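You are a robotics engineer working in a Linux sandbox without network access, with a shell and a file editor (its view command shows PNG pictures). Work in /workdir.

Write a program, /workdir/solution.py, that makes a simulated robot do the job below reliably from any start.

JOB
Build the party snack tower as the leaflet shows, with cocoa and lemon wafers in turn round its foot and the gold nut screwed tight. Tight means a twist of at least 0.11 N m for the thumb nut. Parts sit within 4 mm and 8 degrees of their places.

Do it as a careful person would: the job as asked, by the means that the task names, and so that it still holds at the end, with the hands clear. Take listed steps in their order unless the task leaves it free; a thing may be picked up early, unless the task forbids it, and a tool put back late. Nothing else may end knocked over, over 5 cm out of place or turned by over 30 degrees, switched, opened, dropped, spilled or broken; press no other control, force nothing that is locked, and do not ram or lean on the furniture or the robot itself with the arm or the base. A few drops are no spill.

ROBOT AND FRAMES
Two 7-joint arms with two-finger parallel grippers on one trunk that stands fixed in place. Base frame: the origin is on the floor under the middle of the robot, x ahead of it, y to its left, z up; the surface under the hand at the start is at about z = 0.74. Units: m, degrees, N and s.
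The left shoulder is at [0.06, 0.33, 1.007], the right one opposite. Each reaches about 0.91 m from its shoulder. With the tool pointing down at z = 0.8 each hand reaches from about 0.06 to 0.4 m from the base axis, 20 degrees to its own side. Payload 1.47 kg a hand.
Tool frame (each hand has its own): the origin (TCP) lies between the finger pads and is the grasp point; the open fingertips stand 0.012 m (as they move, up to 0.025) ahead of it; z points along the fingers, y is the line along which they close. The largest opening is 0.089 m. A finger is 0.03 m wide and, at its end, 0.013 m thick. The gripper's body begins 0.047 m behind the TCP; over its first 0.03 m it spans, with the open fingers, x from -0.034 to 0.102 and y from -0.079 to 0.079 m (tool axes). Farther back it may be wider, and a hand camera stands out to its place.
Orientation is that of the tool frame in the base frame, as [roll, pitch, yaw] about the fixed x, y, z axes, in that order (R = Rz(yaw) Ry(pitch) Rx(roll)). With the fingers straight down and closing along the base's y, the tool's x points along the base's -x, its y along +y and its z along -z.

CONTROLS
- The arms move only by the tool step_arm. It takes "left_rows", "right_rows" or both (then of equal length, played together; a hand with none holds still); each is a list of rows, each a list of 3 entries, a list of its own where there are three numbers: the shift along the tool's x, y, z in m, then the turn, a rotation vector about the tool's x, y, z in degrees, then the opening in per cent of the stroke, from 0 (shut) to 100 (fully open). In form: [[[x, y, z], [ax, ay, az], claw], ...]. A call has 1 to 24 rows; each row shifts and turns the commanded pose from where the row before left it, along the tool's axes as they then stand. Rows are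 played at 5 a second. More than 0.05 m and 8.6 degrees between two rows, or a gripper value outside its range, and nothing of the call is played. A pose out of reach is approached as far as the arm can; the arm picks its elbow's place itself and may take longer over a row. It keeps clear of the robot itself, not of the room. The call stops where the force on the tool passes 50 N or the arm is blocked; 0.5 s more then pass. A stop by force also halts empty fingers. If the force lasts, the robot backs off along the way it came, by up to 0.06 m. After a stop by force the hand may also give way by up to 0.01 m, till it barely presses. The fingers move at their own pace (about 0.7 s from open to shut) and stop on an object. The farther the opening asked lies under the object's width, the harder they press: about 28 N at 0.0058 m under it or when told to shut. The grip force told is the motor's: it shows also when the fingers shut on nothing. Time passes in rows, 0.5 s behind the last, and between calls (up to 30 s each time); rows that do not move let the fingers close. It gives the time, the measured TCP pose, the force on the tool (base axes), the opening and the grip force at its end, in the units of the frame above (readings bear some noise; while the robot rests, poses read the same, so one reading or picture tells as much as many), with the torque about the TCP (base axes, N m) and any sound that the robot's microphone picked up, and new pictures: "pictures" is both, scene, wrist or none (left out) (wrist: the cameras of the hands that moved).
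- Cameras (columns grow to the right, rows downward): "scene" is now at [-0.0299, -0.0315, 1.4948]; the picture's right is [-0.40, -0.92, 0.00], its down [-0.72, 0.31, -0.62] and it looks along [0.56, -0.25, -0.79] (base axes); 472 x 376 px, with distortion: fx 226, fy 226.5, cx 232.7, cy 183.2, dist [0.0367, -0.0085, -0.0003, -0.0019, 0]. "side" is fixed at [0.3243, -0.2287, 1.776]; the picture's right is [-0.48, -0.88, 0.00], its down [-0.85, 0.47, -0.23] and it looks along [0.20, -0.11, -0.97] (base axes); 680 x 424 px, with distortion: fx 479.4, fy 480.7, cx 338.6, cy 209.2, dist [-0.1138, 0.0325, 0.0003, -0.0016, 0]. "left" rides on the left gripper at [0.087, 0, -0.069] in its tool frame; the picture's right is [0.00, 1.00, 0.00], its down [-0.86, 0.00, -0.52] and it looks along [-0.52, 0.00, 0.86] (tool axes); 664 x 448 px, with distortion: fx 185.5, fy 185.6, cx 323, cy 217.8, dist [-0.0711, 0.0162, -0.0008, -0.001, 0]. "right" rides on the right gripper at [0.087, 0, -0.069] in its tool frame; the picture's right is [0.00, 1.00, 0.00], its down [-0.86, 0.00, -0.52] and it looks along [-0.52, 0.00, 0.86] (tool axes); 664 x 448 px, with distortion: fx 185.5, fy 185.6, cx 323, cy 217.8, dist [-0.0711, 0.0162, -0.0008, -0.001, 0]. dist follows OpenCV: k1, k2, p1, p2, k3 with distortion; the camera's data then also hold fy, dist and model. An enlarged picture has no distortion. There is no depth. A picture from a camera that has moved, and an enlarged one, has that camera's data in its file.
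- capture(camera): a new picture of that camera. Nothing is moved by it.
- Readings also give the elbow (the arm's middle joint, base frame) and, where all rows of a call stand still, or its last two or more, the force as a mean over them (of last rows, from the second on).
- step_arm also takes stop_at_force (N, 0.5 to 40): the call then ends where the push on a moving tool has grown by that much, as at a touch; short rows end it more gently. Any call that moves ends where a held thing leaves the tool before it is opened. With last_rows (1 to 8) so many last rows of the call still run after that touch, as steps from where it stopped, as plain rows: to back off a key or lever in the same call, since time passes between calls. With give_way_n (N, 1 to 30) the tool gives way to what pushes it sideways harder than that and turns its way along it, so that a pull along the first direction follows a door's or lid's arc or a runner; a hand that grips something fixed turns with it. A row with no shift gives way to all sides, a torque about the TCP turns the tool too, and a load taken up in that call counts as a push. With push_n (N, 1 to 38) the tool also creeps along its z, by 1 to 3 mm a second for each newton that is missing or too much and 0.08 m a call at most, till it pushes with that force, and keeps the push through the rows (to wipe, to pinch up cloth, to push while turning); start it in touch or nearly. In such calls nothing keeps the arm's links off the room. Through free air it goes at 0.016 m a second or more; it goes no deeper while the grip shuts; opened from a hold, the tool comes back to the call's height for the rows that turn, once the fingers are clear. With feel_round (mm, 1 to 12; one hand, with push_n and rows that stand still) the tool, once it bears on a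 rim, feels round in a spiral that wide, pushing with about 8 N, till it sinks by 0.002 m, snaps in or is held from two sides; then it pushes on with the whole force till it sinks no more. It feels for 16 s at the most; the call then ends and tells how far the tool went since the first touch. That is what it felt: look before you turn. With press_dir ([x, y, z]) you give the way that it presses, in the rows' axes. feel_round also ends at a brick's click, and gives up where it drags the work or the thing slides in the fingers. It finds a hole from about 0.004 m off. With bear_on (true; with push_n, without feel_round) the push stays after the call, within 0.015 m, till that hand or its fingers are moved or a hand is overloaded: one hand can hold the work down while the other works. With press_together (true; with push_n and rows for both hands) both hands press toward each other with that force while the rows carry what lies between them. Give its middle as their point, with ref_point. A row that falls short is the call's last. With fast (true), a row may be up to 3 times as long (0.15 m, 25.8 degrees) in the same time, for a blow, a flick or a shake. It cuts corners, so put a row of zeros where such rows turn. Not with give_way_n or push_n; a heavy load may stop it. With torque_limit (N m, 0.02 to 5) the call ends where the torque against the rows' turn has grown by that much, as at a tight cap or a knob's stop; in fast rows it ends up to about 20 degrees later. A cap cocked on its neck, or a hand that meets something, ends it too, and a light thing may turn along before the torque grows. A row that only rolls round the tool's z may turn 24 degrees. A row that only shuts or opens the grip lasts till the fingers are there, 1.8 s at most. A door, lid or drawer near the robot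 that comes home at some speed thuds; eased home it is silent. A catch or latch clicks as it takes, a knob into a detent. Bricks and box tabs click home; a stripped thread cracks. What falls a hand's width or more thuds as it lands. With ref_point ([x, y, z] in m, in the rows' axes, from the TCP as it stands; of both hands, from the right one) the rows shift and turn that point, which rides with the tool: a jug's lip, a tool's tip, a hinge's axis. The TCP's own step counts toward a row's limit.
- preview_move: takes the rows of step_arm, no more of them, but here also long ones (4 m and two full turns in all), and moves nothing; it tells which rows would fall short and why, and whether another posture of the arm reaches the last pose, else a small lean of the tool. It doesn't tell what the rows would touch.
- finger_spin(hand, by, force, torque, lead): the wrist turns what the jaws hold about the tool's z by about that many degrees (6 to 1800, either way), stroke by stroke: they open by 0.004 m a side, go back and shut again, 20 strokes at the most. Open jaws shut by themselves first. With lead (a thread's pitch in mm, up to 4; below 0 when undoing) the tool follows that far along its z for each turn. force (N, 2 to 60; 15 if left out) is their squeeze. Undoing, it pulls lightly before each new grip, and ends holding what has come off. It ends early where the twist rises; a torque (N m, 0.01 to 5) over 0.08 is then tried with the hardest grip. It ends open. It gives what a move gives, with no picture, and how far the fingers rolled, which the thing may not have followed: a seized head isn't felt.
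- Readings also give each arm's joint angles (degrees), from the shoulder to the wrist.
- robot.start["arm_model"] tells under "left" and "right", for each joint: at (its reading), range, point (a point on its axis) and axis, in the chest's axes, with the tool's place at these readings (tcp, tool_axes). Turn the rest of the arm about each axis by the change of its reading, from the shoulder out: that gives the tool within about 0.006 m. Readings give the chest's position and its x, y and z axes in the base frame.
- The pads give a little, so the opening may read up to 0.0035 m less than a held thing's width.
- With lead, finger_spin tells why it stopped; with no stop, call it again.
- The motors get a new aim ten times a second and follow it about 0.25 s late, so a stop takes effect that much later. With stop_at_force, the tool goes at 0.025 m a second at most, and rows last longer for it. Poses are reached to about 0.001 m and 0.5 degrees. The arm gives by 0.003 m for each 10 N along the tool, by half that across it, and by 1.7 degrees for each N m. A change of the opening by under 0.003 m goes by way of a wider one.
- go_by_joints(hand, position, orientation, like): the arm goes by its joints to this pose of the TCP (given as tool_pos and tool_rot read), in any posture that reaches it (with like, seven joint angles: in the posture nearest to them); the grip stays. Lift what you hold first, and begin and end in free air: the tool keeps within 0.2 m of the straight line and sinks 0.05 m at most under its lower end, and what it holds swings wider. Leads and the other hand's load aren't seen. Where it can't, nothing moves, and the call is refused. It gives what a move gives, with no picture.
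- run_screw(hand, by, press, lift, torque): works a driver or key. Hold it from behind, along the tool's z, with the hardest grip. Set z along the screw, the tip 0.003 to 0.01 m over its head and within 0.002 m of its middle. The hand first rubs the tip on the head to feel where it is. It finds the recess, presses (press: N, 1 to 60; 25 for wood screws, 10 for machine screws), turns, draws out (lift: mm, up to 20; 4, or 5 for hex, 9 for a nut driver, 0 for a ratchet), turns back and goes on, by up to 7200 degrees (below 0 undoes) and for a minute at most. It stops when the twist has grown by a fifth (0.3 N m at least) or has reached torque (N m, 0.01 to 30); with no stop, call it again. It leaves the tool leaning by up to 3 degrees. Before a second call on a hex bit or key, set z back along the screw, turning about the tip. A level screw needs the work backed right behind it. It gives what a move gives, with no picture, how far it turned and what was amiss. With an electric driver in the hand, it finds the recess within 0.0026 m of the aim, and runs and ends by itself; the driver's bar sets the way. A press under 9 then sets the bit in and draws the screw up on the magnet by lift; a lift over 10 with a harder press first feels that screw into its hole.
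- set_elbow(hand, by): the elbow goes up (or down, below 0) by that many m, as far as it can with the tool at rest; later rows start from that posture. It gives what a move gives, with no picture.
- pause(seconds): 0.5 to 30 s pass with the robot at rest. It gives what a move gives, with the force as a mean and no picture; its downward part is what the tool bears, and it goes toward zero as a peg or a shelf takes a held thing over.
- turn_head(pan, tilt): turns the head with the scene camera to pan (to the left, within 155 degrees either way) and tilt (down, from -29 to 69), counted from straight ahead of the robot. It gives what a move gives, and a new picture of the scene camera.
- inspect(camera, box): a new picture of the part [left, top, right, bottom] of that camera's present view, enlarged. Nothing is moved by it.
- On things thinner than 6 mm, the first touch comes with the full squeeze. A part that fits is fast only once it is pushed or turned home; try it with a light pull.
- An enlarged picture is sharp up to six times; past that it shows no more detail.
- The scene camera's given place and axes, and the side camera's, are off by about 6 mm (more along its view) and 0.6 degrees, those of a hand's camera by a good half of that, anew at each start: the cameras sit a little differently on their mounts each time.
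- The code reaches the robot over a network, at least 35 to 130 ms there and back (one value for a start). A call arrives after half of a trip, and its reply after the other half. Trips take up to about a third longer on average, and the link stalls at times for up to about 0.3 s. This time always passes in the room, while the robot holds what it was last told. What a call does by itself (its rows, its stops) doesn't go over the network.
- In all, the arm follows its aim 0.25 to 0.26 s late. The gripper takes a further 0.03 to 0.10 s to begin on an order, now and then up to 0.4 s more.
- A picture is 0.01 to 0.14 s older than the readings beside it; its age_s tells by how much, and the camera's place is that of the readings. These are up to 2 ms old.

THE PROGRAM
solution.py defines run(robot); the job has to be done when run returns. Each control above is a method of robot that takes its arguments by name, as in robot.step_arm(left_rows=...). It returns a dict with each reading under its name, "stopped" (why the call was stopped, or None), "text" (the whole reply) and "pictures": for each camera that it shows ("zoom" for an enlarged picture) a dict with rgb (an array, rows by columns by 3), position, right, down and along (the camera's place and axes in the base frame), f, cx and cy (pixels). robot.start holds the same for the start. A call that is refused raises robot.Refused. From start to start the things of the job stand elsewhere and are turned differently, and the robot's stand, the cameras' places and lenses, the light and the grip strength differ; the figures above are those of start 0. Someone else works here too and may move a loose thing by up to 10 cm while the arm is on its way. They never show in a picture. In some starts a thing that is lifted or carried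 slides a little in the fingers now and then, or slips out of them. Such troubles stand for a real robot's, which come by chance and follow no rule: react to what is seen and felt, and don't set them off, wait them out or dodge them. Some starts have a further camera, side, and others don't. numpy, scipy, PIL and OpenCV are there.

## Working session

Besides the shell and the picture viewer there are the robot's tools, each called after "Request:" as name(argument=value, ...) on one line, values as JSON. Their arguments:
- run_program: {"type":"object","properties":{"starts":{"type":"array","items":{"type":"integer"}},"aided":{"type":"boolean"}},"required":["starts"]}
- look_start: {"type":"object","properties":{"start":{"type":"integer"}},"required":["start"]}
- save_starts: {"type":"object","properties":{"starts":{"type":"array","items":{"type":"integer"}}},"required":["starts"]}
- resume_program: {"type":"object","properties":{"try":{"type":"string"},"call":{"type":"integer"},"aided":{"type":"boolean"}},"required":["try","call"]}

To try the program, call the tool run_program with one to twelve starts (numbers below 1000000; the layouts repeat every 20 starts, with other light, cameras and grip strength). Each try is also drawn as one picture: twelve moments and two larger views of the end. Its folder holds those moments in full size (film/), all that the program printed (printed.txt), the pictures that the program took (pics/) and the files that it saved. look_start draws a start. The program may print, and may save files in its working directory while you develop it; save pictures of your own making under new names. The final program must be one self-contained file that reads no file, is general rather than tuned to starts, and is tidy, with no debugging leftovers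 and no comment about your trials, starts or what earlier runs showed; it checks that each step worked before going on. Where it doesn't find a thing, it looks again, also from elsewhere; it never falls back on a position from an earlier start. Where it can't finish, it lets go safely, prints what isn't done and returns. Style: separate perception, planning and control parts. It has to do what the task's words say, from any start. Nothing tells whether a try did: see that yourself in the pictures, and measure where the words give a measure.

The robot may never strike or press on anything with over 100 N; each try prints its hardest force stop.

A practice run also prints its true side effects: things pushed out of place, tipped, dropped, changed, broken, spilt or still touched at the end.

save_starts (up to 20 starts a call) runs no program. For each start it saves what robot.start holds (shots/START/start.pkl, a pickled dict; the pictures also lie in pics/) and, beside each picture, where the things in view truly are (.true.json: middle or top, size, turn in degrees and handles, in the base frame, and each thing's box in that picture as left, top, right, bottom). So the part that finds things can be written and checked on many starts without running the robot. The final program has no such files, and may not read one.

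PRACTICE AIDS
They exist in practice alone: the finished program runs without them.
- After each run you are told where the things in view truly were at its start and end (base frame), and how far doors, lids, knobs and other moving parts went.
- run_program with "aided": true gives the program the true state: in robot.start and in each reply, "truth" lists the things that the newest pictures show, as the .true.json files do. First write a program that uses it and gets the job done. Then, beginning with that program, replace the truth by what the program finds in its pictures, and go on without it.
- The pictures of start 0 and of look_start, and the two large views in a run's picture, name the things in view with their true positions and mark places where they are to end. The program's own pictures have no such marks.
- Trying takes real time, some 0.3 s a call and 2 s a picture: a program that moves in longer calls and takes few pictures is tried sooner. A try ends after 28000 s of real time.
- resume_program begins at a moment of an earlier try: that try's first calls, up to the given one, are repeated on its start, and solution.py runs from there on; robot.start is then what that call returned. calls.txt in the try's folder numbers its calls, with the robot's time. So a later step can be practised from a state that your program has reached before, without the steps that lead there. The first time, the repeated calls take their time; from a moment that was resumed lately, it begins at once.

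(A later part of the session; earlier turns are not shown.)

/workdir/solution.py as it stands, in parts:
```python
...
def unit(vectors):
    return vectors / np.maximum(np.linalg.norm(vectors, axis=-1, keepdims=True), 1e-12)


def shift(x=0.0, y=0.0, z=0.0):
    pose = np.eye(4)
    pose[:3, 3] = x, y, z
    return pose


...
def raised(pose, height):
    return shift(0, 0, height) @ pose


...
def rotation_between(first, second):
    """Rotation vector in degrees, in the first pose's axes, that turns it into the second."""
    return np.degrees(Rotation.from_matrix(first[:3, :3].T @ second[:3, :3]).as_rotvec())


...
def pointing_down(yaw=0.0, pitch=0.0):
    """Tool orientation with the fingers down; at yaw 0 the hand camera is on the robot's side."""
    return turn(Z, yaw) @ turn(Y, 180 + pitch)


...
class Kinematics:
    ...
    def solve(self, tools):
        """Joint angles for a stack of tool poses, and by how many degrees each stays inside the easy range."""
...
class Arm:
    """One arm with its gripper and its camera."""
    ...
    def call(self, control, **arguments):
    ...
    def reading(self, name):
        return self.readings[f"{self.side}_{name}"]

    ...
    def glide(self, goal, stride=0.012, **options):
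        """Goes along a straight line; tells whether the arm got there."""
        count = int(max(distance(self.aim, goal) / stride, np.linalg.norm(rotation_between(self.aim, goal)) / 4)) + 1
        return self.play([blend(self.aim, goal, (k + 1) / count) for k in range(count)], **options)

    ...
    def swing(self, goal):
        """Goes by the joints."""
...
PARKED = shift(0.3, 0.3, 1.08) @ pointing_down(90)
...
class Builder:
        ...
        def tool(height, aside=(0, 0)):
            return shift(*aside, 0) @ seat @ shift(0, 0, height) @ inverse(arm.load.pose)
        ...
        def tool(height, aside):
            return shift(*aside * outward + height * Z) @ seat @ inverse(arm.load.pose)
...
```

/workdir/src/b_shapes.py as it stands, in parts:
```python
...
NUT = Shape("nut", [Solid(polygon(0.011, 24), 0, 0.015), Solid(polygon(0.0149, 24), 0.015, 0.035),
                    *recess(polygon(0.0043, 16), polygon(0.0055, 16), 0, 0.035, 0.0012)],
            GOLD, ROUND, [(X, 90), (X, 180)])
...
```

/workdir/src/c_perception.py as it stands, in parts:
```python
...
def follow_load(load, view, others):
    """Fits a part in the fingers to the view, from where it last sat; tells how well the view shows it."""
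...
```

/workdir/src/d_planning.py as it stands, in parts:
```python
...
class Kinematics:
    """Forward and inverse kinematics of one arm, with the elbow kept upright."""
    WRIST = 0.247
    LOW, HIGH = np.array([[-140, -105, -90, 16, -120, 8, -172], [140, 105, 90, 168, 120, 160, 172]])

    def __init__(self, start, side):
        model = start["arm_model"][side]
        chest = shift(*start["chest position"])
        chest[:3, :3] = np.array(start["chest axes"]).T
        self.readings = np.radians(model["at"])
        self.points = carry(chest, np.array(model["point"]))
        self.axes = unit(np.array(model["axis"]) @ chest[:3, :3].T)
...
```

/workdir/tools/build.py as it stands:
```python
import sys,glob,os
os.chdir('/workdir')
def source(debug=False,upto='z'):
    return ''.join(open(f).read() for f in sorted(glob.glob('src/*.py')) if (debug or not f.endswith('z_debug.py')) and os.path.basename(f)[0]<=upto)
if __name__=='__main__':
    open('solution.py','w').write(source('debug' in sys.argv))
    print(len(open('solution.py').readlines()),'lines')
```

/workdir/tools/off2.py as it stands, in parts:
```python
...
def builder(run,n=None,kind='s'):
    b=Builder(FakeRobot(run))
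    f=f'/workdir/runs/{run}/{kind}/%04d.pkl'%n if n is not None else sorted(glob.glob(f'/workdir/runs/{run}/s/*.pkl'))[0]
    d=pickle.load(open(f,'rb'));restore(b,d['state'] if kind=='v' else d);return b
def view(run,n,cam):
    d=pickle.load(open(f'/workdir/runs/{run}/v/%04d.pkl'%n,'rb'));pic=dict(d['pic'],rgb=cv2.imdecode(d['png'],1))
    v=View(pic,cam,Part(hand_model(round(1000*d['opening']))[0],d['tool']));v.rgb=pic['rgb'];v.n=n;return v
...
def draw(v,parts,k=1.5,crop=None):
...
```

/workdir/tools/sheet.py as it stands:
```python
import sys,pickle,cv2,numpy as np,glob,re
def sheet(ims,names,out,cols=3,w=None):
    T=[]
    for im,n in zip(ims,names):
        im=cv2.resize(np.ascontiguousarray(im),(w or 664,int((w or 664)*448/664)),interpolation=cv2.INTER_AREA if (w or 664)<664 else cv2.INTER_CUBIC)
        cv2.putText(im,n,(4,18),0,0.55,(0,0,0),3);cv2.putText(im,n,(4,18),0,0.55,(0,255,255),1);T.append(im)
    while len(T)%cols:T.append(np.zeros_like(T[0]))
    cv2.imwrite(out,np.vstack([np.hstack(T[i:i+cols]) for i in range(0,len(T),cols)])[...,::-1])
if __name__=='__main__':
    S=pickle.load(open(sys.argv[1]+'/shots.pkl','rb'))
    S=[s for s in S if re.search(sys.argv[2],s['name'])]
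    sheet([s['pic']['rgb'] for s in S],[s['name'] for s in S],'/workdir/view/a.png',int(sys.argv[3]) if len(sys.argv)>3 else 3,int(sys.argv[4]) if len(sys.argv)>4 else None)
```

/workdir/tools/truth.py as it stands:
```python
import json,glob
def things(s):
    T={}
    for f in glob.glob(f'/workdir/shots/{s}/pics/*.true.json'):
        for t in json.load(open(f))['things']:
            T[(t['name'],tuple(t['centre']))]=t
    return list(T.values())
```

```bash
cd /workdir; ls dev
```

```text
014_start0_loose.pkl
014_start15_loose.pkl
014_start6_loose.pkl
014_start9_loose.pkl
base0.py
cfg.json
ctl0.py
kin.py
kin0.py
t1.py
t2.py
t3.py
t4.py
t5.py
t6.py
```

```bash
cd /workdir && cat > /tmp/tail.py <<'EOF'

def run(robot):
    arm = Arm(robot, "right"); Arm(robot, "left").swing(PARKED)
    sh = arm.kinematics.shoulder; u = unit(np.array([0.27, 0.18, 0]))
    for yaw, lean in ((214, 0), (214, -15), (90, 0)):
        for d in (0.27, 0.25, 0.23, 0.21):
            p = sh + d * u; tool = shift(p[0], p[1], 0.86) @ pointing_down(yaw, lean)
            try:
                arm.swing(raised(tool, 0.1)); ok = arm.glide(tool); arm.call("pause", seconds=1)
                print(yaw, lean, d, ok, (1000 * (arm.pose - tool)[:3, 3]).round(1), rotation_between(tool, arm.pose).round(1), arm.reading("joint angles"), np.degrees(arm.kinematics.solve(tool[None])[0][0]).round())
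                arm.glide(raised(tool, 0.1))
            except Mishap as m: print(yaw, lean, d, str(m)[:150])
EOF
python3 tools/build.py && cat /tmp/tail.py >> solution.py
```

```text
1584 lines
```

Request:
run_program(starts=[15])

```text
start 15: the program ran to its end; ended at 95 s after 49 calls; force stops 0; side effects: none; picture: runs/015_start15/film.png
truly, at the start (base frame, m): tower base middle [0.329, -0.15, 0.757], turned -176.0 degrees; six-sided post middle [0.54, -0.385, 0.831], turned -90.0 degrees; cocoa wafer middle [0.461, -0.472, 0.786], turned -96.0 degrees; lemon wafer middle [0.295, -0.395, 0.786], turned 18.0 degrees; cocoa wafer middle [0.385, -0.384, 0.786], turned 21.0 degrees; lemon wafer middle [0.425, -0.534, 0.786], turned 107.0 degrees; cocoa wafer middle [0.268, -0.518, 0.786], turned -141.0 degrees; lemon wafer middle [0.27, -0.28, 0.786], turned 160.0 degrees; upper tier middle [0.535, -0.255, 0.753], turned -90.0 degrees; mint roll middle [0.36, -0.453, 0.775], turned -21.0 degrees; mint roll middle [0.484, -0.607, 0.775], turned -47.0 degrees; mint roll middle [0.392, -0.332, 0.775], turned -20.0 degrees; mint roll middle [0.577, -0.355, 0.775], turned 165.0 degrees; mint roll middle [0.311, -0.337, 0.775], turned -148.0 degrees; mint roll middle [0.495, -0.146, 0.775], turned 126.0 degrees; large gold collar middle [0.309, 0.06, 0.757], turned -63.0 degrees
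truly, at the end (base frame, m): tower base middle [0.329, -0.15, 0.757], turned -176.0 degrees; six-sided post middle [0.54, -0.385, 0.831], turned -90.0 degrees; cocoa wafer middle [0.461, -0.472, 0.786], turned -96.0 degrees; lemon wafer middle [0.295, -0.395, 0.786], turned 18.0 degrees; cocoa wafer middle [0.385, -0.384, 0.786], turned 21.0 degrees; lemon wafer middle [0.425, -0.534, 0.786], turned 107.0 degrees; cocoa wafer middle [0.268, -0.518, 0.786], turned -141.0 degrees; lemon wafer middle [0.27, -0.28, 0.786], turned 160.0 degrees; upper tier middle [0.535, -0.255, 0.753], turned -90.0 degrees; mint roll middle [0.36, -0.453, 0.775], turned -21.0 degrees; mint roll middle [0.484, -0.607, 0.775], turned -47.0 degrees; mint roll middle [0.392, -0.332, 0.775], turned -20.0 degrees; mint roll middle [0.577, -0.355, 0.775], turned 165.0 degrees; mint roll middle [0.311, -0.337, 0.775], turned -148.0 degrees; mint roll middle [0.495, -0.146, 0.775], turned 126.0 degrees; large gold collar middle [0.309, 0.06, 0.757], turned -63.0 degrees
214 0 0.27 True [-0.9  0.  -1. ] [-0.1 -0.1  0.1] [33.3, -31.7, 0.6, 164.9, 0.3, 46.9, -0.4] [ 34. -32.   0. 165.   0.  47.  -0.]
214 0 0.25 True [-0.4  0.6  1.6] [-0.1 -0.1  0.1] [33.7, -37.4, 0.2, 167.9, 0.1, 49.6, -0.1] [ 34. -37.   0. 168.   0.  49.  -0.]
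214 0 0.23 True [ 0.1 -0.3  1.1] [-0.1 -0.1  0.1] [33.0, -43.7, 0.8, 171.2, 0.6, 52.6, -0.7] [ 34. -44.   0. 171.   0.  52.  -0.]
214 0 0.21 True [ 1.2 -1.   0.2] [-0.1 -0.1  0.1] [32.3, -50.5, 1.2, 174.4, 1.1, 56.2, -1.4] [ 34. -51.   0. 175.   0.  56.  -0.]
214 -15 0.27 True [ 0.4 -0.2  0.8] [-0.1  0.1  0.1] [32.3, -17.7, 1.4, 152.0, 0.3, 60.7, -0.6] [ 34. -18.   0. 152.  -0.  61.  -0.]
214 -15 0.25 True [-0.1 -0.7  1.1] [-0.1  0.1  0.1] [33.2, -22.3, 0.5, 155.7, 0.1, 61.5, -0.3] [ 34. -22.   0. 156.  -0.  61.  -0.]
214 -15 0.23 True [-0.3 -0.4  0.6] [-0.1  0.1  0.1] [32.3, -26.9, 1.4, 159.3, 0.5, 62.6, -0.7] [ 34. -27.   0. 159.  -0.  62.  -0.]
214 -15 0.21 True [-0.4  0.8  0.3] [-0.1  0.1  0.1] [33.0, -31.8, 1.0, 162.6, 0.5, 64.0, -0.4] [ 34. -32.   0. 163.  -0.  64.  -0.]
90 0 0.27 True [ 0.5 -0.4  0.8] [-0.1 -0.1 -0.1] [30.0, -31.8, 3.7, 164.6, 2.9, 47.2, 121.1] [ 34. -32.   0. 165.   0.  47. 124.]
90 0 0.25 True [-1.3 -0.7  0.4] [-0.1 -0.1 -0.1] [30.5, -38.0, 3.5, 168.4, 3.1, 49.6, 121.1] [ 34. -37.   0. 168.   0.  49. 124.]
90 0 0.23 True [-1.8 -0.3 -0.4] [-0.1 -0.1 -0.1] [31.1, -44.2, 3.1, 171.7, 2.9, 52.5, 121.4] [ 34. -44.   0. 171.   0.  52. 124.]
90 0 0.21 True [ 0.1 -1.7 -0.5] [-0.1 -0.1 -0.1] [34.3, -51.1, -1.5, 174.8, -1.2, 56.3, 123.9] [ 34. -51.   0. 175.   0.  56. 124.]
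```

```bash
cd /workdir && sed -i 's/\[140, 105, 90, 168, 120, 160, 172\]/[140, 105, 90, 178, 120, 160, 173]/; s/\[-140, -105, -90, 16, -120, 8, -172\]/[-140, -105, -90, 16, -120, 8, -173]/' src/d_planning.py && echo '{"steps": 2}' > dev/cfg.json && python3 tools/build.py debug
cat > tools/lg.sh <<'EOF'
#!/bin/bash
# summary of a run's log
for r in "$@"; do echo "== $r"; grep -E '^(CAL|STOCK|PICK|INSERT|EXAM|MISHAP|GIVEUP|END|Trace|NUT|[A-Za-z]*Error)|   load' /workdir/runs/$r/log.txt | sed -E 's/ wafer//; s/^   //' | cut -c1-130; done
EOF
chmod +x tools/lg.sh
```

```text
1712 lines
```

Request:
run_program(starts=[0,6,9,15])

```text
start 0: the program ran to its end; ended at 190 s after 127 calls; force stops 0; side effects: none; picture: runs/016_start0/film.png
truly, at the start (base frame, m): tower base middle [0.504, -0.238, 0.757], turned -87.0 degrees; six-sided post middle [0.69, -0.485, 0.831], turned -90.0 degrees; cocoa wafer middle [0.5, -0.391, 0.786], turned 31.0 degrees; lemon wafer middle [0.447, -0.552, 0.786], turned -171.0 degrees; cocoa wafer middle [0.477, -0.48, 0.786], turned -154.0 degrees; lemon wafer middle [0.403, -0.64, 0.786], turned -67.0 degrees; cocoa wafer middle [0.605, -0.468, 0.786], turned -10.0 degrees; lemon wafer middle [0.732, -0.522, 0.786], turned -75.0 degrees; upper tier middle [0.674, -0.372, 0.753], turned -90.0 degrees; mint roll middle [0.389, -0.589, 0.775], turned 173.0 degrees; mint roll middle [0.728, -0.183, 0.775], turned -74.0 degrees; mint roll middle [0.678, -0.256, 0.775], turned 145.0 degrees; mint roll middle [0.485, -0.623, 0.775], turned -52.0 degrees; mint roll middle [0.694, -0.619, 0.775], turned -68.0 degrees; mint roll middle [0.51, -0.528, 0.775], turned -37.0 degrees; large gold collar middle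 [0.479, -0.045, 0.757], turned -82.0 degrees
truly, at the end (base frame, m): tower base middle [0.504, -0.238, 0.757], turned -87.0 degrees; six-sided post middle [0.69, -0.485, 0.831], turned -90.0 degrees; cocoa wafer middle [0.5, -0.391, 0.786], turned 31.0 degrees; lemon wafer middle [0.447, -0.552, 0.786], turned -171.0 degrees; cocoa wafer middle [0.477, -0.48, 0.786], turned -154.0 degrees; lemon wafer middle [0.403, -0.64, 0.786], turned -67.0 degrees; cocoa wafer middle [0.605, -0.468, 0.786], turned -10.0 degrees; lemon wafer middle [0.732, -0.522, 0.786], turned -75.0 degrees; upper tier middle [0.674, -0.372, 0.753], turned -90.0 degrees; mint roll middle [0.389, -0.589, 0.775], turned 173.0 degrees; mint roll middle [0.728, -0.183, 0.775], turned -74.0 degrees; mint roll middle [0.678, -0.256, 0.775], turned 145.0 degrees; mint roll middle [0.485, -0.623, 0.775], turned -52.0 degrees; mint roll middle [0.694, -0.619, 0.775], turned -68.0 degrees; mint roll middle [0.51, -0.528, 0.775], turned -37.0 degrees; large gold collar middle [0.479, -0.045, 0.757], turned -82.0 degrees
Mishap: there is no way to take the post.
Mishap: there is no way to take the post.
Mishap: there is no way to take the post.
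Mishap: there is no way to take the post.
Mishap: there is no way to take the post.
Mishap: there is no way to take the post.
Mishap: there is no way to take the post.
Mishap: there is no way to take the post.
Mishap: there is no way to take the post.
Mishap: there is no way to take the post.
Giving up the step with the post does not come off

start 6: the program ran to its end; ended at 226 s after 146 calls; force stops 0; side effects: none; picture: runs/016_start6/film.png
truly, at the start (base frame, m): tower base middle [0.521, -0.245, 0.757], turned -86.0 degrees; six-sided post middle [0.74, -0.485, 0.831], turned -90.0 degrees; cocoa wafer middle [0.712, -0.622, 0.786], turned 175.0 degrees; lemon wafer middle [0.764, -0.251, 0.786], turned 176.0 degrees; cocoa wafer middle [0.457, -0.372, 0.786], turned -85.0 degrees; lemon wafer middle [0.525, -0.558, 0.786], turned 128.0 degrees; cocoa wafer middle [0.58, -0.455, 0.786], turned 143.0 degrees; lemon wafer middle [0.617, -0.543, 0.786], turned -50.0 degrees; upper tier middle [0.706, -0.389, 0.753], turned -91.0 degrees; mint roll middle [0.797, -0.565, 0.775], turned -74.0 degrees; mint roll middle [0.705, -0.558, 0.775], turned 171.0 degrees; mint roll middle [0.506, -0.382, 0.775], turned 34.0 degrees; mint roll middle [0.453, -0.468, 0.775], turned 139.0 degrees; mint roll middle [0.559, -0.629, 0.775], turned -161.0 degrees; mint roll middle [0.866, -0.596, 0.775], turned -94.0 degrees; large gold collar middle [0.54, -0.043, 0.757], turned -82.0 degrees
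truly, at the end (base frame, m): tower base middle [0.521, -0.245, 0.757], turned -86.0 degrees; six-sided post middle [0.521, -0.246, 0.838], turned -26.0 degrees; cocoa wafer middle [0.712, -0.622, 0.786], turned 175.0 degrees; lemon wafer middle [0.764, -0.251, 0.786], turned 176.0 degrees; cocoa wafer middle [0.457, -0.372, 0.786], turned -85.0 degrees; lemon wafer middle [0.49, -0.201, 0.798], turned -146.0 degrees; cocoa wafer middle [0.58, -0.455, 0.786], turned 143.0 degrees; lemon wafer middle [0.617, -0.543, 0.786], turned -50.0 degrees; upper tier middle [0.706, -0.389, 0.753], turned -91.0 degrees; mint roll middle [0.797, -0.565, 0.775], turned -74.0 degrees; mint roll middle [0.705, -0.558, 0.775], turned 171.0 degrees; mint roll middle [0.506, -0.382, 0.775], turned 34.0 degrees; mint roll middle [0.453, -0.468, 0.775], turned 139.0 degrees; mint roll middle [0.559, -0.629, 0.775], turned -161.0 degrees; mint roll middle [0.866, -0.596, 0.775], turned -94.0 degrees; large gold collar middle [0.54, -0.043, 0.757], turned -82.0 degrees
Mishap: go_by_joints was refused: it found no way there; nothing moved.
Mishap: go_by_joints was refused: it found no way there; nothing moved.
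slot, *scene.examine(slot, views))
    ~~~~~~~~~^^^^^^^^^^^^^^^^^^^^^^^^^^^^^^^^^^^
  File "solution.py", line 1376, in note
    scene.tower.filled = [other for other in scene.tower.filled if other is not slot] + [slot] * seated
                                                                                        ~~~~~~~^~~~~~~~
TypeError: can't multiply sequence by non-int of type 'numpy.bool'

start 9: the program ran to its end; ended at 226 s after 131 calls; force stops 0; side effects: none; picture: runs/016_start9/film.png
truly, at the start (base frame, m): tower base middle [0.357, -0.133, 0.757], turned -94.0 degrees; six-sided post middle [0.54, -0.385, 0.831], turned -90.0 degrees; cocoa wafer middle [0.428, -0.342, 0.786], turned -176.0 degrees; lemon wafer middle [0.263, -0.537, 0.786], turned 106.0 degrees; cocoa wafer middle [0.432, -0.483, 0.786], turned -134.0 degrees; lemon wafer middle [0.282, -0.438, 0.786], turned -6.0 degrees; cocoa wafer middle [0.347, -0.279, 0.786], turned 122.0 degrees; lemon wafer middle [0.264, -0.366, 0.786], turned -51.0 degrees; upper tier middle [0.528, -0.22, 0.753], turned -89.0 degrees; mint roll middle [0.287, -0.292, 0.775], turned -157.0 degrees; mint roll middle [0.425, -0.287, 0.775], turned 68.0 degrees; mint roll middle [0.51, -0.528, 0.775], turned -133.0 degrees; mint roll middle [0.603, -0.435, 0.775], turned 37.0 degrees; mint roll middle [0.328, -0.395, 0.775], turned -163.0 degrees; mint roll middle [0.463, -0.393, 0.775], turned 23.0 degrees; large gold collar middle [0.344, 0.075, 0.757], turned -100.0 degrees
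truly, at the end (base frame, m): tower base middle [0.357, -0.133, 0.757], turned -94.0 degrees; six-sided post middle [0.357, -0.133, 0.838], turned 86.0 degrees; cocoa wafer middle [0.428, -0.342, 0.786], turned -176.0 degrees; lemon wafer middle [0.386, -0.087, 0.798], turned 146.0 degrees; cocoa wafer middle [0.432, -0.483, 0.786], turned -134.0 degrees; lemon wafer middle [0.282, -0.438, 0.786], turned -6.0 degrees; cocoa wafer middle [0.347, -0.279, 0.786], turned 122.0 degrees; lemon wafer middle [0.264, -0.366, 0.786], turned -51.0 degrees; upper tier middle [0.528, -0.22, 0.753], turned -89.0 degrees; mint roll middle [0.287, -0.292, 0.775], turned -157.0 degrees; mint roll middle [0.425, -0.287, 0.775], turned 68.0 degrees; mint roll middle [0.51, -0.528, 0.775], turned -133.0 degrees; mint roll middle [0.603, -0.435, 0.775], turned 37.0 degrees; mint roll middle [0.328, -0.395, 0.775], turned -163.0 degrees; mint roll middle [0.463, -0.393, 0.775], turned 23.0 degrees; large gold collar middle [0.344, 0.075, 0.757], turned -100.0 degrees
Mishap: the lemon wafer does not go in.
slot, *scene.examine(slot, views))
    ~~~~~~~~~^^^^^^^^^^^^^^^^^^^^^^^^^^^^^^^^^^^
  File "solution.py", line 1376, in note
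    scene.tower.filled = [other for other in scene.tower.filled if other is not slot] + [slot] * seated
                                                                                        ~~~~~~~^~~~~~~~
TypeError: can't multiply sequence by non-int of type 'numpy.bool'

start 15: the program ran to its end; ended at 474 s after 304 calls; force stops 0; side effects: none; picture: runs/016_start15/film.png
truly, at the start (base frame, m): tower base middle [0.329, -0.15, 0.757], turned -176.0 degrees; six-sided post middle [0.54, -0.385, 0.831], turned -90.0 degrees; cocoa wafer middle [0.461, -0.472, 0.786], turned -96.0 degrees; lemon wafer middle [0.295, -0.395, 0.786], turned 18.0 degrees; cocoa wafer middle [0.385, -0.384, 0.786], turned 21.0 degrees; lemon wafer middle [0.425, -0.534, 0.786], turned 107.0 degrees; cocoa wafer middle [0.268, -0.518, 0.786], turned -141.0 degrees; lemon wafer middle [0.27, -0.28, 0.786], turned 160.0 degrees; upper tier middle [0.535, -0.255, 0.753], turned -90.0 degrees; mint roll middle [0.36, -0.453, 0.775], turned -21.0 degrees; mint roll middle [0.484, -0.607, 0.775], turned -47.0 degrees; mint roll middle [0.392, -0.332, 0.775], turned -20.0 degrees; mint roll middle [0.577, -0.355, 0.775], turned 165.0 degrees; mint roll middle [0.311, -0.337, 0.775], turned -148.0 degrees; mint roll middle [0.495, -0.146, 0.775], turned 126.0 degrees; large gold collar middle [0.309, 0.06, 0.757], turned -63.0 degrees
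truly, at the end (base frame, m): tower base middle [0.329, -0.15, 0.757], turned -176.0 degrees; six-sided post middle [0.329, -0.15, 0.838], turned -56.0 degrees; cocoa wafer middle [0.326, -0.096, 0.798], turned -176.0 degrees; lemon wafer middle [0.374, -0.119, 0.798], turned 124.0 degrees; cocoa wafer middle [0.377, -0.174, 0.798], turned 64.0 degrees; lemon wafer middle [0.332, -0.204, 0.798], turned -176.0 degrees; cocoa wafer middle [0.285, -0.18, 0.798], turned -56.0 degrees; lemon wafer middle [0.28, -0.126, 0.798], turned -116.0 degrees; upper tier middle [0.535, -0.255, 0.753], turned -90.0 degrees; mint roll middle [0.36, -0.453, 0.775], turned -21.0 degrees; mint roll middle [0.484, -0.607, 0.775], turned -47.0 degrees; mint roll middle [0.392, -0.332, 0.775], turned -20.0 degrees; mint roll middle [0.577, -0.355, 0.775], turned 165.0 degrees; mint roll middle [0.311, -0.337, 0.775], turned -148.0 degrees; mint roll middle [0.495, -0.146, 0.775], turned 126.0 degrees; large gold collar middle [0.309, 0.06, 0.757], turned -63.0 degrees
Mishap: the cocoa wafer is not in the fingers.
```

```bash
cd /workdir && tools/lg.sh 016_start15 016_start9 016_start6; grep -v '^  #' runs/016_start0/log.txt | grep -v look | sed -n 7,24p | cut -c1-150
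```

```text
== 016_start15
CAL 8 [-1.0 0.3 3.9] [ 0.24  0.09 -0.09] (328.6 -149.1 739.3 y4.0 t0.0)
STOCK missing []
CAL 11 [-0.7 -0.3 3.9] [ 0.15  0.06 -0.11] (328.5 -149.1 739.0 y4.0 t0.0)
PICK post (539.6 -384.8 743.8 y-30.6 t0.0) tool (539.6 -384.8 877.4 y149.4 t180.0) w 0.024 True 0.5s
load 55 moved [-0.3 0.6 -4.2] [0.3 -1.2 0.1]
load 56 moved [-0.8 -0.0 1.0] [0.1 -0.3 -0.2]
INSERT post True calls 6 [0.3 -0.1 2.9]
EXAM post True [-0.2 -0.2 -1.3] tilt 0.9
PICK lemon (294.0 -394.3 739.3 y19.7 t0.0) tool (297.9 -405.2 832.9 y-70.3 t165.0) w 0.04 True 1.7s
load 76 moved [2.3 -0.5 1.9] [-0.2 -1.9 0.2]
load 86 moved [-0.7 -0.4 -0.2] [-0.3 1.2 -0.0]
INSERT lemon True calls 18 [1.3 2.1 -1.5]
EXAM lemon True [1.1 1.5 -2.6] tilt 0.7
PICK lemon (426.2 -533.8 739.3 y111.2 t0.0) tool (415.4 -538.0 832.9 y-158.8 t165.0) w 0.04 True 1.7s
load 57 moved [-0.4 0.3 -3.6] [0.0 1.4 0.0]
load 79 moved [2.0 0.1 5.0] [-0.2 -1.0 -0.0]
INSERT lemon True calls 12 [0.4 -2.2 0.3]
EXAM lemon True [-0.2 1.2 -2.6] tilt 0.8
PICK lemon (269.8 -280.5 739.3 y159.9 t0.0) tool (269.4 -281.5 831.5 y-110.1 t150.0) w 0.04 True 1.7s
load 74 moved [-1.9 0.2 2.8] [-0.1 -0.4 0.0]
load 74 moved [-0.5 -0.5 0.5] [-0.2 -0.1 -0.0]
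INSERT lemon True calls 9 [-0.1 -0.7 -2.1]
EXAM lemon True [-0.2 -1.6 -1.6] tilt 1.3
PICK cocoa (461.3 -472.2 739.3 y81.8 t0.0) tool (453.4 -471.0 833.3 y-8.2 t180.0) w 0.04 True 0.9s
load 76 moved [0.4 0.4 2.8] [-0.1 2.1 0.1]
load 62 moved [1.3 0.1 0.2] [0.0 -3.1 0.0]
INSERT cocoa True calls 6 [0.6 -0.3 -1.2]
EXAM cocoa True [-0.3 -0.6 -2.8] tilt 0.5
PICK cocoa (388.3 -385.6 739.3 y22.2 t0.0) tool (391.3 -393.0 833.3 y112.2 t180.0) w 0.04 True 0.8s
load 78 moved [-1.4 -0.5 2.8] [-0.4 1.9 0.0]
load 58 moved [0.9 0.6 5.2] [0.4 -0.7 0.1]
INSERT cocoa True calls 12 [-0.6 -1.6 -2.4]
EXAM cocoa True [-0.3 -1.3 -2.3] tilt 1.4
PICK cocoa (268.4 -516.6 739.3 y40.7 t0.0) tool (263.2 -510.5 833.3 y-49.3 t180.0) w 0.04 True 0.4s
MISHAP #245 the cocoa is not in the fingers
STOCK missing []
PICK cocoa (266.4 -518.8 739.0 y39.8 t0.0) tool (261.3 -512.7 833.0 y-50.2 t180.0) w 0.04 True 0.3s
load 80 moved [0.8 -0.4 2.4] [-0.3 1.7 -0.0]
load 59 moved [0.6 -0.2 0.2] [-0.2 -0.7 0.1]
INSERT cocoa True calls 30 [0.1 2.0 -1.9]
EXAM cocoa True [0.7 0.2 -1.8] tilt 0.3
END t473
== 016_start9
CAL 8 [-0.9 -0.3 7.0] [ 0.4   0.04 -0.01] (356.3 -132.1 739.7 y26.3 t0.0)
STOCK missing []
CAL 11 [-1.0 -1.7 7.7] [ 0.2   0.06 -0.02] (356.4 -132.2 738.8 y26.3 t0.0)
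PICK post (539.6 -384.3 744.2 y-90.5 t0.0) tool (539.6 -384.3 877.7 y89.5 t180.0) w 0.024 True 0.5s
load 65 moved [-1.6 0.1 -0.6] [0.2 -0.2 0.3]
load 62 moved [-0.6 0.2 1.8] [0.0 -0.3 0.2]
INSERT post True calls 4 [0.4 -0.1 -0.8]
EXAM post True [-0.4 -0.2 -0.7] tilt 0.7
PICK lemon (263.0 -535.5 739.7 y106.2 t0.0) tool (274.1 -532.2 833.2 y16.2 t165.0) w 0.04 True 1.8s
load 58 moved [-0.7 -0.3 -0.3] [0.3 1.5 -0.2]
load 62 moved [1.3 0.2 0.0] [-0.1 -1.6 0.0]
INSERT lemon False calls 2 [0.6 -1.3 28.0]
MISHAP #90 the lemon does not go in
load 75 moved [2.1 -0.3 7.9] [-0.4 -1.3 0.1]
load 71 moved [0.7 0.1 -0.4] [0.1 0.2 -0.0]
INSERT lemon True calls 18 [1.2 1.8 -1.9]
EXAM lemon True [0.6 1.7 -2.8] tilt 0.6
EXAM cocoa not seen
EXAM lemon not seen
EXAM cocoa not seen
EXAM lemon not seen
EXAM cocoa not seen
EXAM lemon True [0.7 0.0 -0.9] tilt 0.4
Traceback (most recent call last):
TypeError: can't multiply sequence by non-int of type 'numpy.bool'
END t225
== 016_start6
CAL 8 [-1.8 0.8 2.0] [-0.02  0.05  0.08] (521.5 -244.8 739.3 y-26.0 t0.0)
STOCK missing []
CAL 11 [-1.7 1.0 1.8] [0.   0.04 0.07] (521.5 -244.9 739.4 y-26.0 t0.0)
PICK post (740.4 -484.2 743.8 y-91.0 t0.0) tool (737.0 -482.2 876.8 y149.0 t165.0) w 0.024 True 0.5s
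MISHAP #55 go_by_joints was refused: it found no way there; nothing moved
MISHAP #56 go_by_joints was refused: it found no way there; nothing moved
load 59 moved [-0.8 -0.1 0.4] [0.5 -0.5 -0.1]
STOCK missing []
PICK post (494.7 -714.8 739.4 y-151.7 t0.0) tool (494.7 -714.8 873.0 y28.3 t180.0) w 0.024 True 0.3s
load 62 moved [-0.1 0.6 0.8] [0.5 -0.2 0.0]
load 61 moved [-0.7 -0.1 0.9] [-0.0 -0.4 -0.0]
INSERT post True calls 4 [0.5 -0.8 -1.7]
EXAM post True [0.2 -0.1 -0.0] tilt 0.1
PICK lemon (524.8 -557.6 739.3 y125.3 t0.0) tool (534.3 -550.8 832.8 y35.3 t165.0) w 0.04 True 1.9s
load 69 moved [-0.3 0.3 2.3] [-0.1 2.9 -0.0]
load 76 moved [0.6 -0.1 0.3] [0.1 -2.7 -0.0]
INSERT lemon True calls 18 [0.9 2.9 -2.2]
EXAM lemon False [0.6 2.0 -3.3] tilt 0.9
EXAM lemon True [-0.2 -0.3 -0.7] tilt 0.8
Traceback (most recent call last):
TypeError: can't multiply sequence by non-int of type 'numpy.bool'
END t226
CAL 8 [0.6 0.1 2.8] [-0.31 -0.09 -0.26] (503.9 -238.2 740.1 y-27.5 t0.0)
   check 
   fits upper tier 16 11 6 4 3 (862.8 369.8 740.1 y-10.9 t0.0)
   fits large collar 77 11 10 4 4 (479.3 -44.8 740.1 y0.8 t0.0)
   fits small collar 76 6 5 2 (659.0 -8.3 740.1 y-0.0 t0.0)
   fits lemon wafer 70 66 38 17 13 12 11 (731.8 -522.2 740.1 y105.3 t0.0)
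   fits cocoa wafer 73 71 70 32 18 (477.2 -479.9 740.1 y24.9 t0.0)
   fits mint roll 70 68 66 65 61 59 46 31 28 (485.2 -623.5 740.1 y-1.2 t0.0)
   fits nut 68 22 17 16 11 (681.9 -141.4 740.1 y-0.4 t0.0)
   fits holder 51 (690.1 -531.5 740.1 y90.4 t0.0)
   fits star 71 71 35 32 30 30 27 26 25 (690.3 -550.0 744.6 y-90.3 t0.0)
   fits post 65 65 64 (690.0 -485.1 744.6 y-89.8 t0.0)
STOCK missing ['upper tier']
CAL 11 [0.4 -0.3 3.0] [-0.36 -0.06 -0.25] (504.0 -238.2 739.8 y-27.5 t0.0)
STATE 46 t82
   tower 69 (503.9 -238.0 739.7 y-27.4 t0.0) moved [-0.0 0.1 -0.1] lean [0.0 0.0 0.0]
   fits post 11 9 7 (504.1 -237.9 771.4 y-30.9 t1.4)
EXAM post not seen
```

```bash
cd /workdir && grep -B14 -A2 'MISHAP #245' runs/016_start15/log.txt | cut -c1-200; grep -B8 -A12 'MISHAP #55' runs/016_start6/log.txt | cut -c1-200;  grep -B22 -A24 'MISHAP #90' runs/016_start9/log.txt | cut -c1-200; sed -n 54,57p runs/016_start6/calls.txt | cut -c1-400
```

```text
   fits cocoa wafer 78 53 42 (379.2 -174.4 748.5 y64.7 t1.4)
EXAM cocoa wafer True [-0.3 -1.3 -2.3] tilt 1.4
STATE 237 t377
PICK cocoa wafer (268.4 -516.6 739.3 y40.7 t0.0) tool (263.2 -510.5 833.3 y-49.3 t180.0) w 0.04 True 0.4s
  #238 t382 go_by z0.8812 e[-0.1 -0.7 -0.1] r F[-0.2, -0.6, -0.5] Tz0.01 w0.0467 
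  #239 t382 step_1 z0.8812 e[-0.1 -0.7 -0.1] r[0.0 -0.2 0.2] F[0.0, -0.7, 0.5] Tz0.05 w0.0525 
  #240 t384 pause z0.8812 e[0.0 -0.7 -0.1] r[0.0 -0.2 0.2] F[0.5, 0.1, -0.6] Tz-0.02 w0.0525 
  look #241 f244
   check coc:61(3.0) min:64(3.3) min:54(1.1)
  #242 t385 step_1 z0.8812 e[-0.2 -0.3 -0.1] r[0.1 -0.2 -0.1] F[-0.1, -0.8, -0.5] Tz-0.03 w0.0525 
  #243 t387 step_10 z0.8338 e[-0.2 -0.3 0.5] r[-0.0 -0.3 -0.1] F[-0.7, 0.0, -0.1] Tz-0.01 w0.0525 
  #244 t389 step_1 z0.8340 e[-0.2 -0.3 0.7] r[0.1 -0.2 -0.1] F[0.7, 0.3, 0.1] Tz0.02 w0.0399 
STATE 244 t389
  #245 t392 step_7 z0.9157 e[1.0 -0.7 2.4] r[-0.1 -0.2 -0.1] F[0.2, -0.4, -0.3] Tz0.02 w0.0000 STOP stopped in row 7 (right hand): the held thing left the tool; the commanded pose is now the measured 
MISHAP #245 the cocoa wafer is not in the fingers
STATE 245 t392
  #246 t393 go_by z1.0248 e[0.4 0.1 -0.1] r F[0.8, 0.5, 0.3] Tz0.00 w0.0000 
  #49 t85 pause z0.9671 e[0.1 -0.5 0.3] r[0.2 0.1 -0.1] F[0.3, -0.4, 0.3] Tz0.02 w0.0367 
  look #50 f272
   check upp:59(0.7) lem:56(2.8) coc:--(0.0) coc:64(0.7) min:63(0.3) min:66(0.5) min:62(0.7) hol:66(0.4) sta:70(0.6) pos:66(0.7)
  #51 t86 step_1 z0.9670 e[0.1 0.4 0.2] r[0.3 0.1 0.2] F[1.2, -0.5, 0.1] Tz0.03 w0.0367 
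  #52 t90 step_18 z0.8773 e[0.2 0.1 0.5] r[0.3 0.1 0.2] F[-0.9, -0.2, 1.1] Tz0.00 w0.0367 
  #53 t92 step_1 z0.8774 e[-0.1 -0.5 0.6] r[0.3 0.1 0.2] F[-1.0, 0.5, 0.3] Tz-0.04 w0.0240 
STATE 53 t92
  #54 t94 step_10 z0.9863 e[-0.7 0.5 -0.5] r[0.3 0.1 0.2] F[-0.2, -0.6, -1.9] Tz-0.02 w0.0240 
MISHAP #55 go_by_joints was refused: it found no way there; nothing moved
STATE 55 t94
MISHAP #56 go_by_joints was refused: it found no way there; nothing moved
STATE 56 t94
  #57 t96 step_3 z1.0115 e[0.2 1.0 0.2] r[0.0 0.1 -0.0] F[0.2, 0.3, -0.3] Tz-0.02 w0.0240 
  #58 t98 go_by z0.9631 e[-1.4 -0.2 0.0] r F[-0.7, -0.9, 0.0] Tz0.03 w0.0240 
  #59 t101 step_11 z0.9126 e[-0.3 -0.2 -0.5] r[-0.1 0.2 -0.1] F[-0.3, -0.3, -0.5] Tz0.06 w0.0240 
  #60 t102 pause z0.9130 e[-0.0 -0.1 -0.1] r[-0.1 0.1 -0.1] F[0.1, 0.8, 0.2] Tz0.01 w0.0240 
  look #61 f304
   load 59 moved [-0.8 -0.1 0.4] [0.5 -0.5 -0.1]
  #62 t103 step_2 z0.9082 e[-0.4 0.2 -0.0] r[-0.2 -0.1 -0.1] F[-0.6, -0.8, -1.3] Tz-0.02 w0.0240 
  #63 t106 step_14 z0.8725 e[0.4 -0.5 3.3] r[-0.2 -0.1 -0.1] F[0.5, 0.4, -0.2] Tz0.00 w0.0240 STOP 
  #64 t108 step_1 z0.8724 e[-1.1 0.5 -0.1] r[0.0 0.0 0.0] F[-0.8, -0.3, 0.0] Tz0.02 w0.0311 
  #76 t136 step_2 z0.8819 e[0.2 -0.1 0.2] r[-0.1 -0.1 -0.2] F[-0.7, 0.3, 0.3] Tz0.01 w0.0534 
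  #77 t139 step_10 z0.8329 e[0.4 0.7 -0.3] r[-0.1 -0.2 -0.2] F[0.1, 0.5, -0.7] Tz0.03 w0.0534 
  #78 t140 step_1 z0.8330 e[0.5 0.6 -0.2] r[-0.1 -0.2 -0.2] F[-0.6, 0.0, -0.5] Tz-0.02 w0.0402 
STATE 78 t140
  #79 t142 step_3 z0.8575 e[0.1 0.1 -0.7] r[-0.1 -0.1 -0.2] F[-0.3, -0.3, -0.7] Tz-0.05 w0.0402 
  #80 t145 go_by z1.1278 e[0.2 0.5 0.4] r F[-0.3, -0.7, -0.8] Tz-0.01 w0.0402 
  #81 t149 step_17 z1.0486 e[-0.0 -0.0 1.2] r[-0.1 0.1 -0.3] F[0.3, -0.3, -0.2] Tz0.00 w0.0402 
  #82 t150 pause z1.0484 e[-0.0 -0.0 1.0] r[-0.1 0.1 -0.3] F[0.2, -0.4, 0.1] Tz0.02 w0.0402 
  look #83 f244
   load 58 moved [-0.7 -0.3 -0.3] [0.3 1.5 -0.2]
   tower 62 (356.2 -132.1 739.2 y26.3 t0.0) moved [0.2 0.2 0.4] lean [-0.4 0.1 -0.1]
  #84 t152 go_by z1.0746 e[-0.2 -0.6 0.2] r F[0.6, 0.0, 0.3] Tz-0.01 w0.0402 
  #85 t158 step_24 z0.9530 e[0.9 -0.1 -1.4] r[-0.1 -0.1 0.1] F[-0.2, 0.9, 0.4] Tz0.01 w0.0402 
  #86 t161 step_14 z0.8822 e[1.3 -0.4 -2.2] r[-0.1 -0.1 0.1] F[0.3, 0.1, -1.1] Tz-0.01 w0.0402 
  #87 t162 pause z0.8823 e[1.4 -0.5 -2.1] r[0.0 -0.1 0.1] F[0.2, 0.0, -0.8] Tz-0.01 w0.0402 
  look #88 f336
   load 62 moved [1.3 0.2 0.0] [-0.1 -1.6 0.0]
   tower 64 (356.3 -132.1 738.9 y26.3 t0.0) moved [0.1 -0.1 0.1] lean [-0.4 0.1 -0.2]
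SEAT (380.1 -180.3 750.9 y26.3 t0.0) tool (384.9 -191.0 844.1 y-63.5 t164.9)
  #89 t163 step_1 z0.8822 e[1.3 -0.8 -1.9] r[0.2 0.1 0.2] F[0.9, -1.1, -0.6] Tz0.02 w0.0402 
  #90 t165 step_3 z0.8721 e[1.1 -0.8 2.0] r[0.1 0.1 0.2] F[0.0, 0.3, 0.5] Tz0.01 w0.0402 STOP 
INSERT lemon wafer False calls 2 [0.6 -1.3 28.0]
MISHAP #90 the lemon wafer does not go in
STATE 90 t165
  #91 t169 step_16 z1.0625 e[1.4 0.8 0.4] r[0.0 0.0 0.0] F[-0.8, 0.2, -0.7] Tz-0.05 w0.0402 
  #92 t172 go_by z1.0471 e[-0.2 0.6 0.0] r F[-0.3, 0.1, -0.6] Tz0.01 w0.0402 
  #93 t173 pause z1.0469 e[-0.4 -0.3 -0.2] r[0.0 -0.0 0.1] F[0.7, 0.4, 0.1] Tz0.00 w0.0402 
  look #94 f245
   load 75 moved [2.1 -0.3 7.9] [-0.4 -1.3 0.1]
   tower 56 (356.3 -132.3 739.2 y26.3 t0.0) moved [-0.0 -0.1 0.3] lean [0.2 -0.3 -0.9]
  #95 t175 step_3 z1.0715 e[0.2 -0.6 -0.6] r[0.0 -0.1 0.1] F[0.0, 0.5, -0.5] Tz-0.03 w0.0402 
  #96 t176 go_by z1.0822 e[0.7 0.6 -0.0] r F[0.6, 0.0, 0.0] Tz0.00 w0.0402 
  #97 t181 step_24 z0.9644 e[1.1 -0.0 -0.9] r[0.1 0.2 0.2] F[0.9, 0.3, -0.3] Tz0.00 w0.0402 
  #98 t185 step_15 z0.8907 e[0.4 0.5 -1.5] r[0.2 0.2 0.2] F[-0.2, 0.1, -1.0] Tz0.01 w0.0402 
  #99 t186 pause z0.8910 e[0.5 0.5 -1.2] r[0.2 0.2 0.2] F[-0.1, 0.0, -0.3] Tz0.00 w0.0402 
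  look #100 f336
   load 71 moved [0.7 0.1 -0.4] [0.1 0.2 -0.0]
   tower 59 (356.5 -132.3 739.0 y26.3 t0.0) moved [0.1 -0.1 0.2] lean [0.2 -0.4 -0.9]
SEAT (386.2 -87.6 751.0 y146.3 t0.0) tool (393.1 -77.8 851.9 y56.4 t163.8)
  #101 t188 step_1 z0.8909 e[0.6 0.2 -1.0] r[0.2 -0.0 0.2] F[-0.1, -0.1, -0.3] Tz0.02 w0.0402 
  #102 t189 step_3 z0.8765 e[0.8 0.5 -1.4] r[0.2 -0.0 0.2] F[-0.3, -0.3, 0.7] Tz-0.01 w0.0402 
  #103 t190 pause z0.8768 e[0.8 0.5 -1.1] r[0.2 -0.0 0.2] F[0.7, -0.4, -0.7] Tz0.02 w0.0402 
  #104 t191 step_1 z0.8776 e[0.4 -0.5 -0.3] r[-0.1 0.1 -0.2] F[-0.3, 0.2, 0.1] Tz-0.02 w0.0402 
  #105 t192 pause z0.8775 e[0.4 -0.4 -0.4] r[0.0 -0.0 -0.2] F[0.4, 0.7, -0.3] Tz-0.03 w0.0402 
  #106 t192 step_1 z0.8776 e[-0.8 -0.1 -0.3] r[-0.1 0.1 -0.2] F[0.2, 0.8, 0.0] Tz-0.01 w0.0402 
  #107 t194 pause z0.8775 e[-0.7 -0.2 -0.4] r[0.0 -0.0 -0.2] F[0.0, -0.6, -0.5] Tz-0.04 w0.0402 
  #108 t194 step_1 z0.8784 e[-0.2 0.7 0.5] r[-0.4 0.2 0.3] F[-0.2, 0.3, -0.7] Tz-0.01 w0.0402 
54 94.4 s step_arm
55 96.2 s step_arm
56 97.9 s go_by_joints
57 100.7 s step_arm
```

```bash
cd /workdir/tools && export OMP_NUM_THREADS=1; cat > t7.py <<'EOF'
from off2 import *
ims=[];names=[]
for run,n in [('016_start9',83),('016_start9',88),('016_start9',100),('016_start15',int(sys.argv[1]))]:
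    b=builder(run,n,'v');v=view(run,n,b.arm.camera);L=b.arm.load
    s=follow_load(L,v,[]);print(s)
    ims.append(draw(v,b.scene.tower.parts,2));names.append(f'{run} {n}')
sheet(ims,names,'/workdir/view/a.png',2,800)
EOF
grep -B1 'load 86' ../runs/016_start15/log.txt;  python3 t7.py $(grep -B1 'load 86' ../runs/016_start15/log.txt | head -1 | sed 's/.*#//; s/ .*//')
```

```text
  look #90 f323
   load 86 moved [-0.7 -0.4 -0.2] [-0.3 1.2 -0.0]
0.5837232373034095
0.6283115129703578
0.7196639006896135
0.8687223891775107
```

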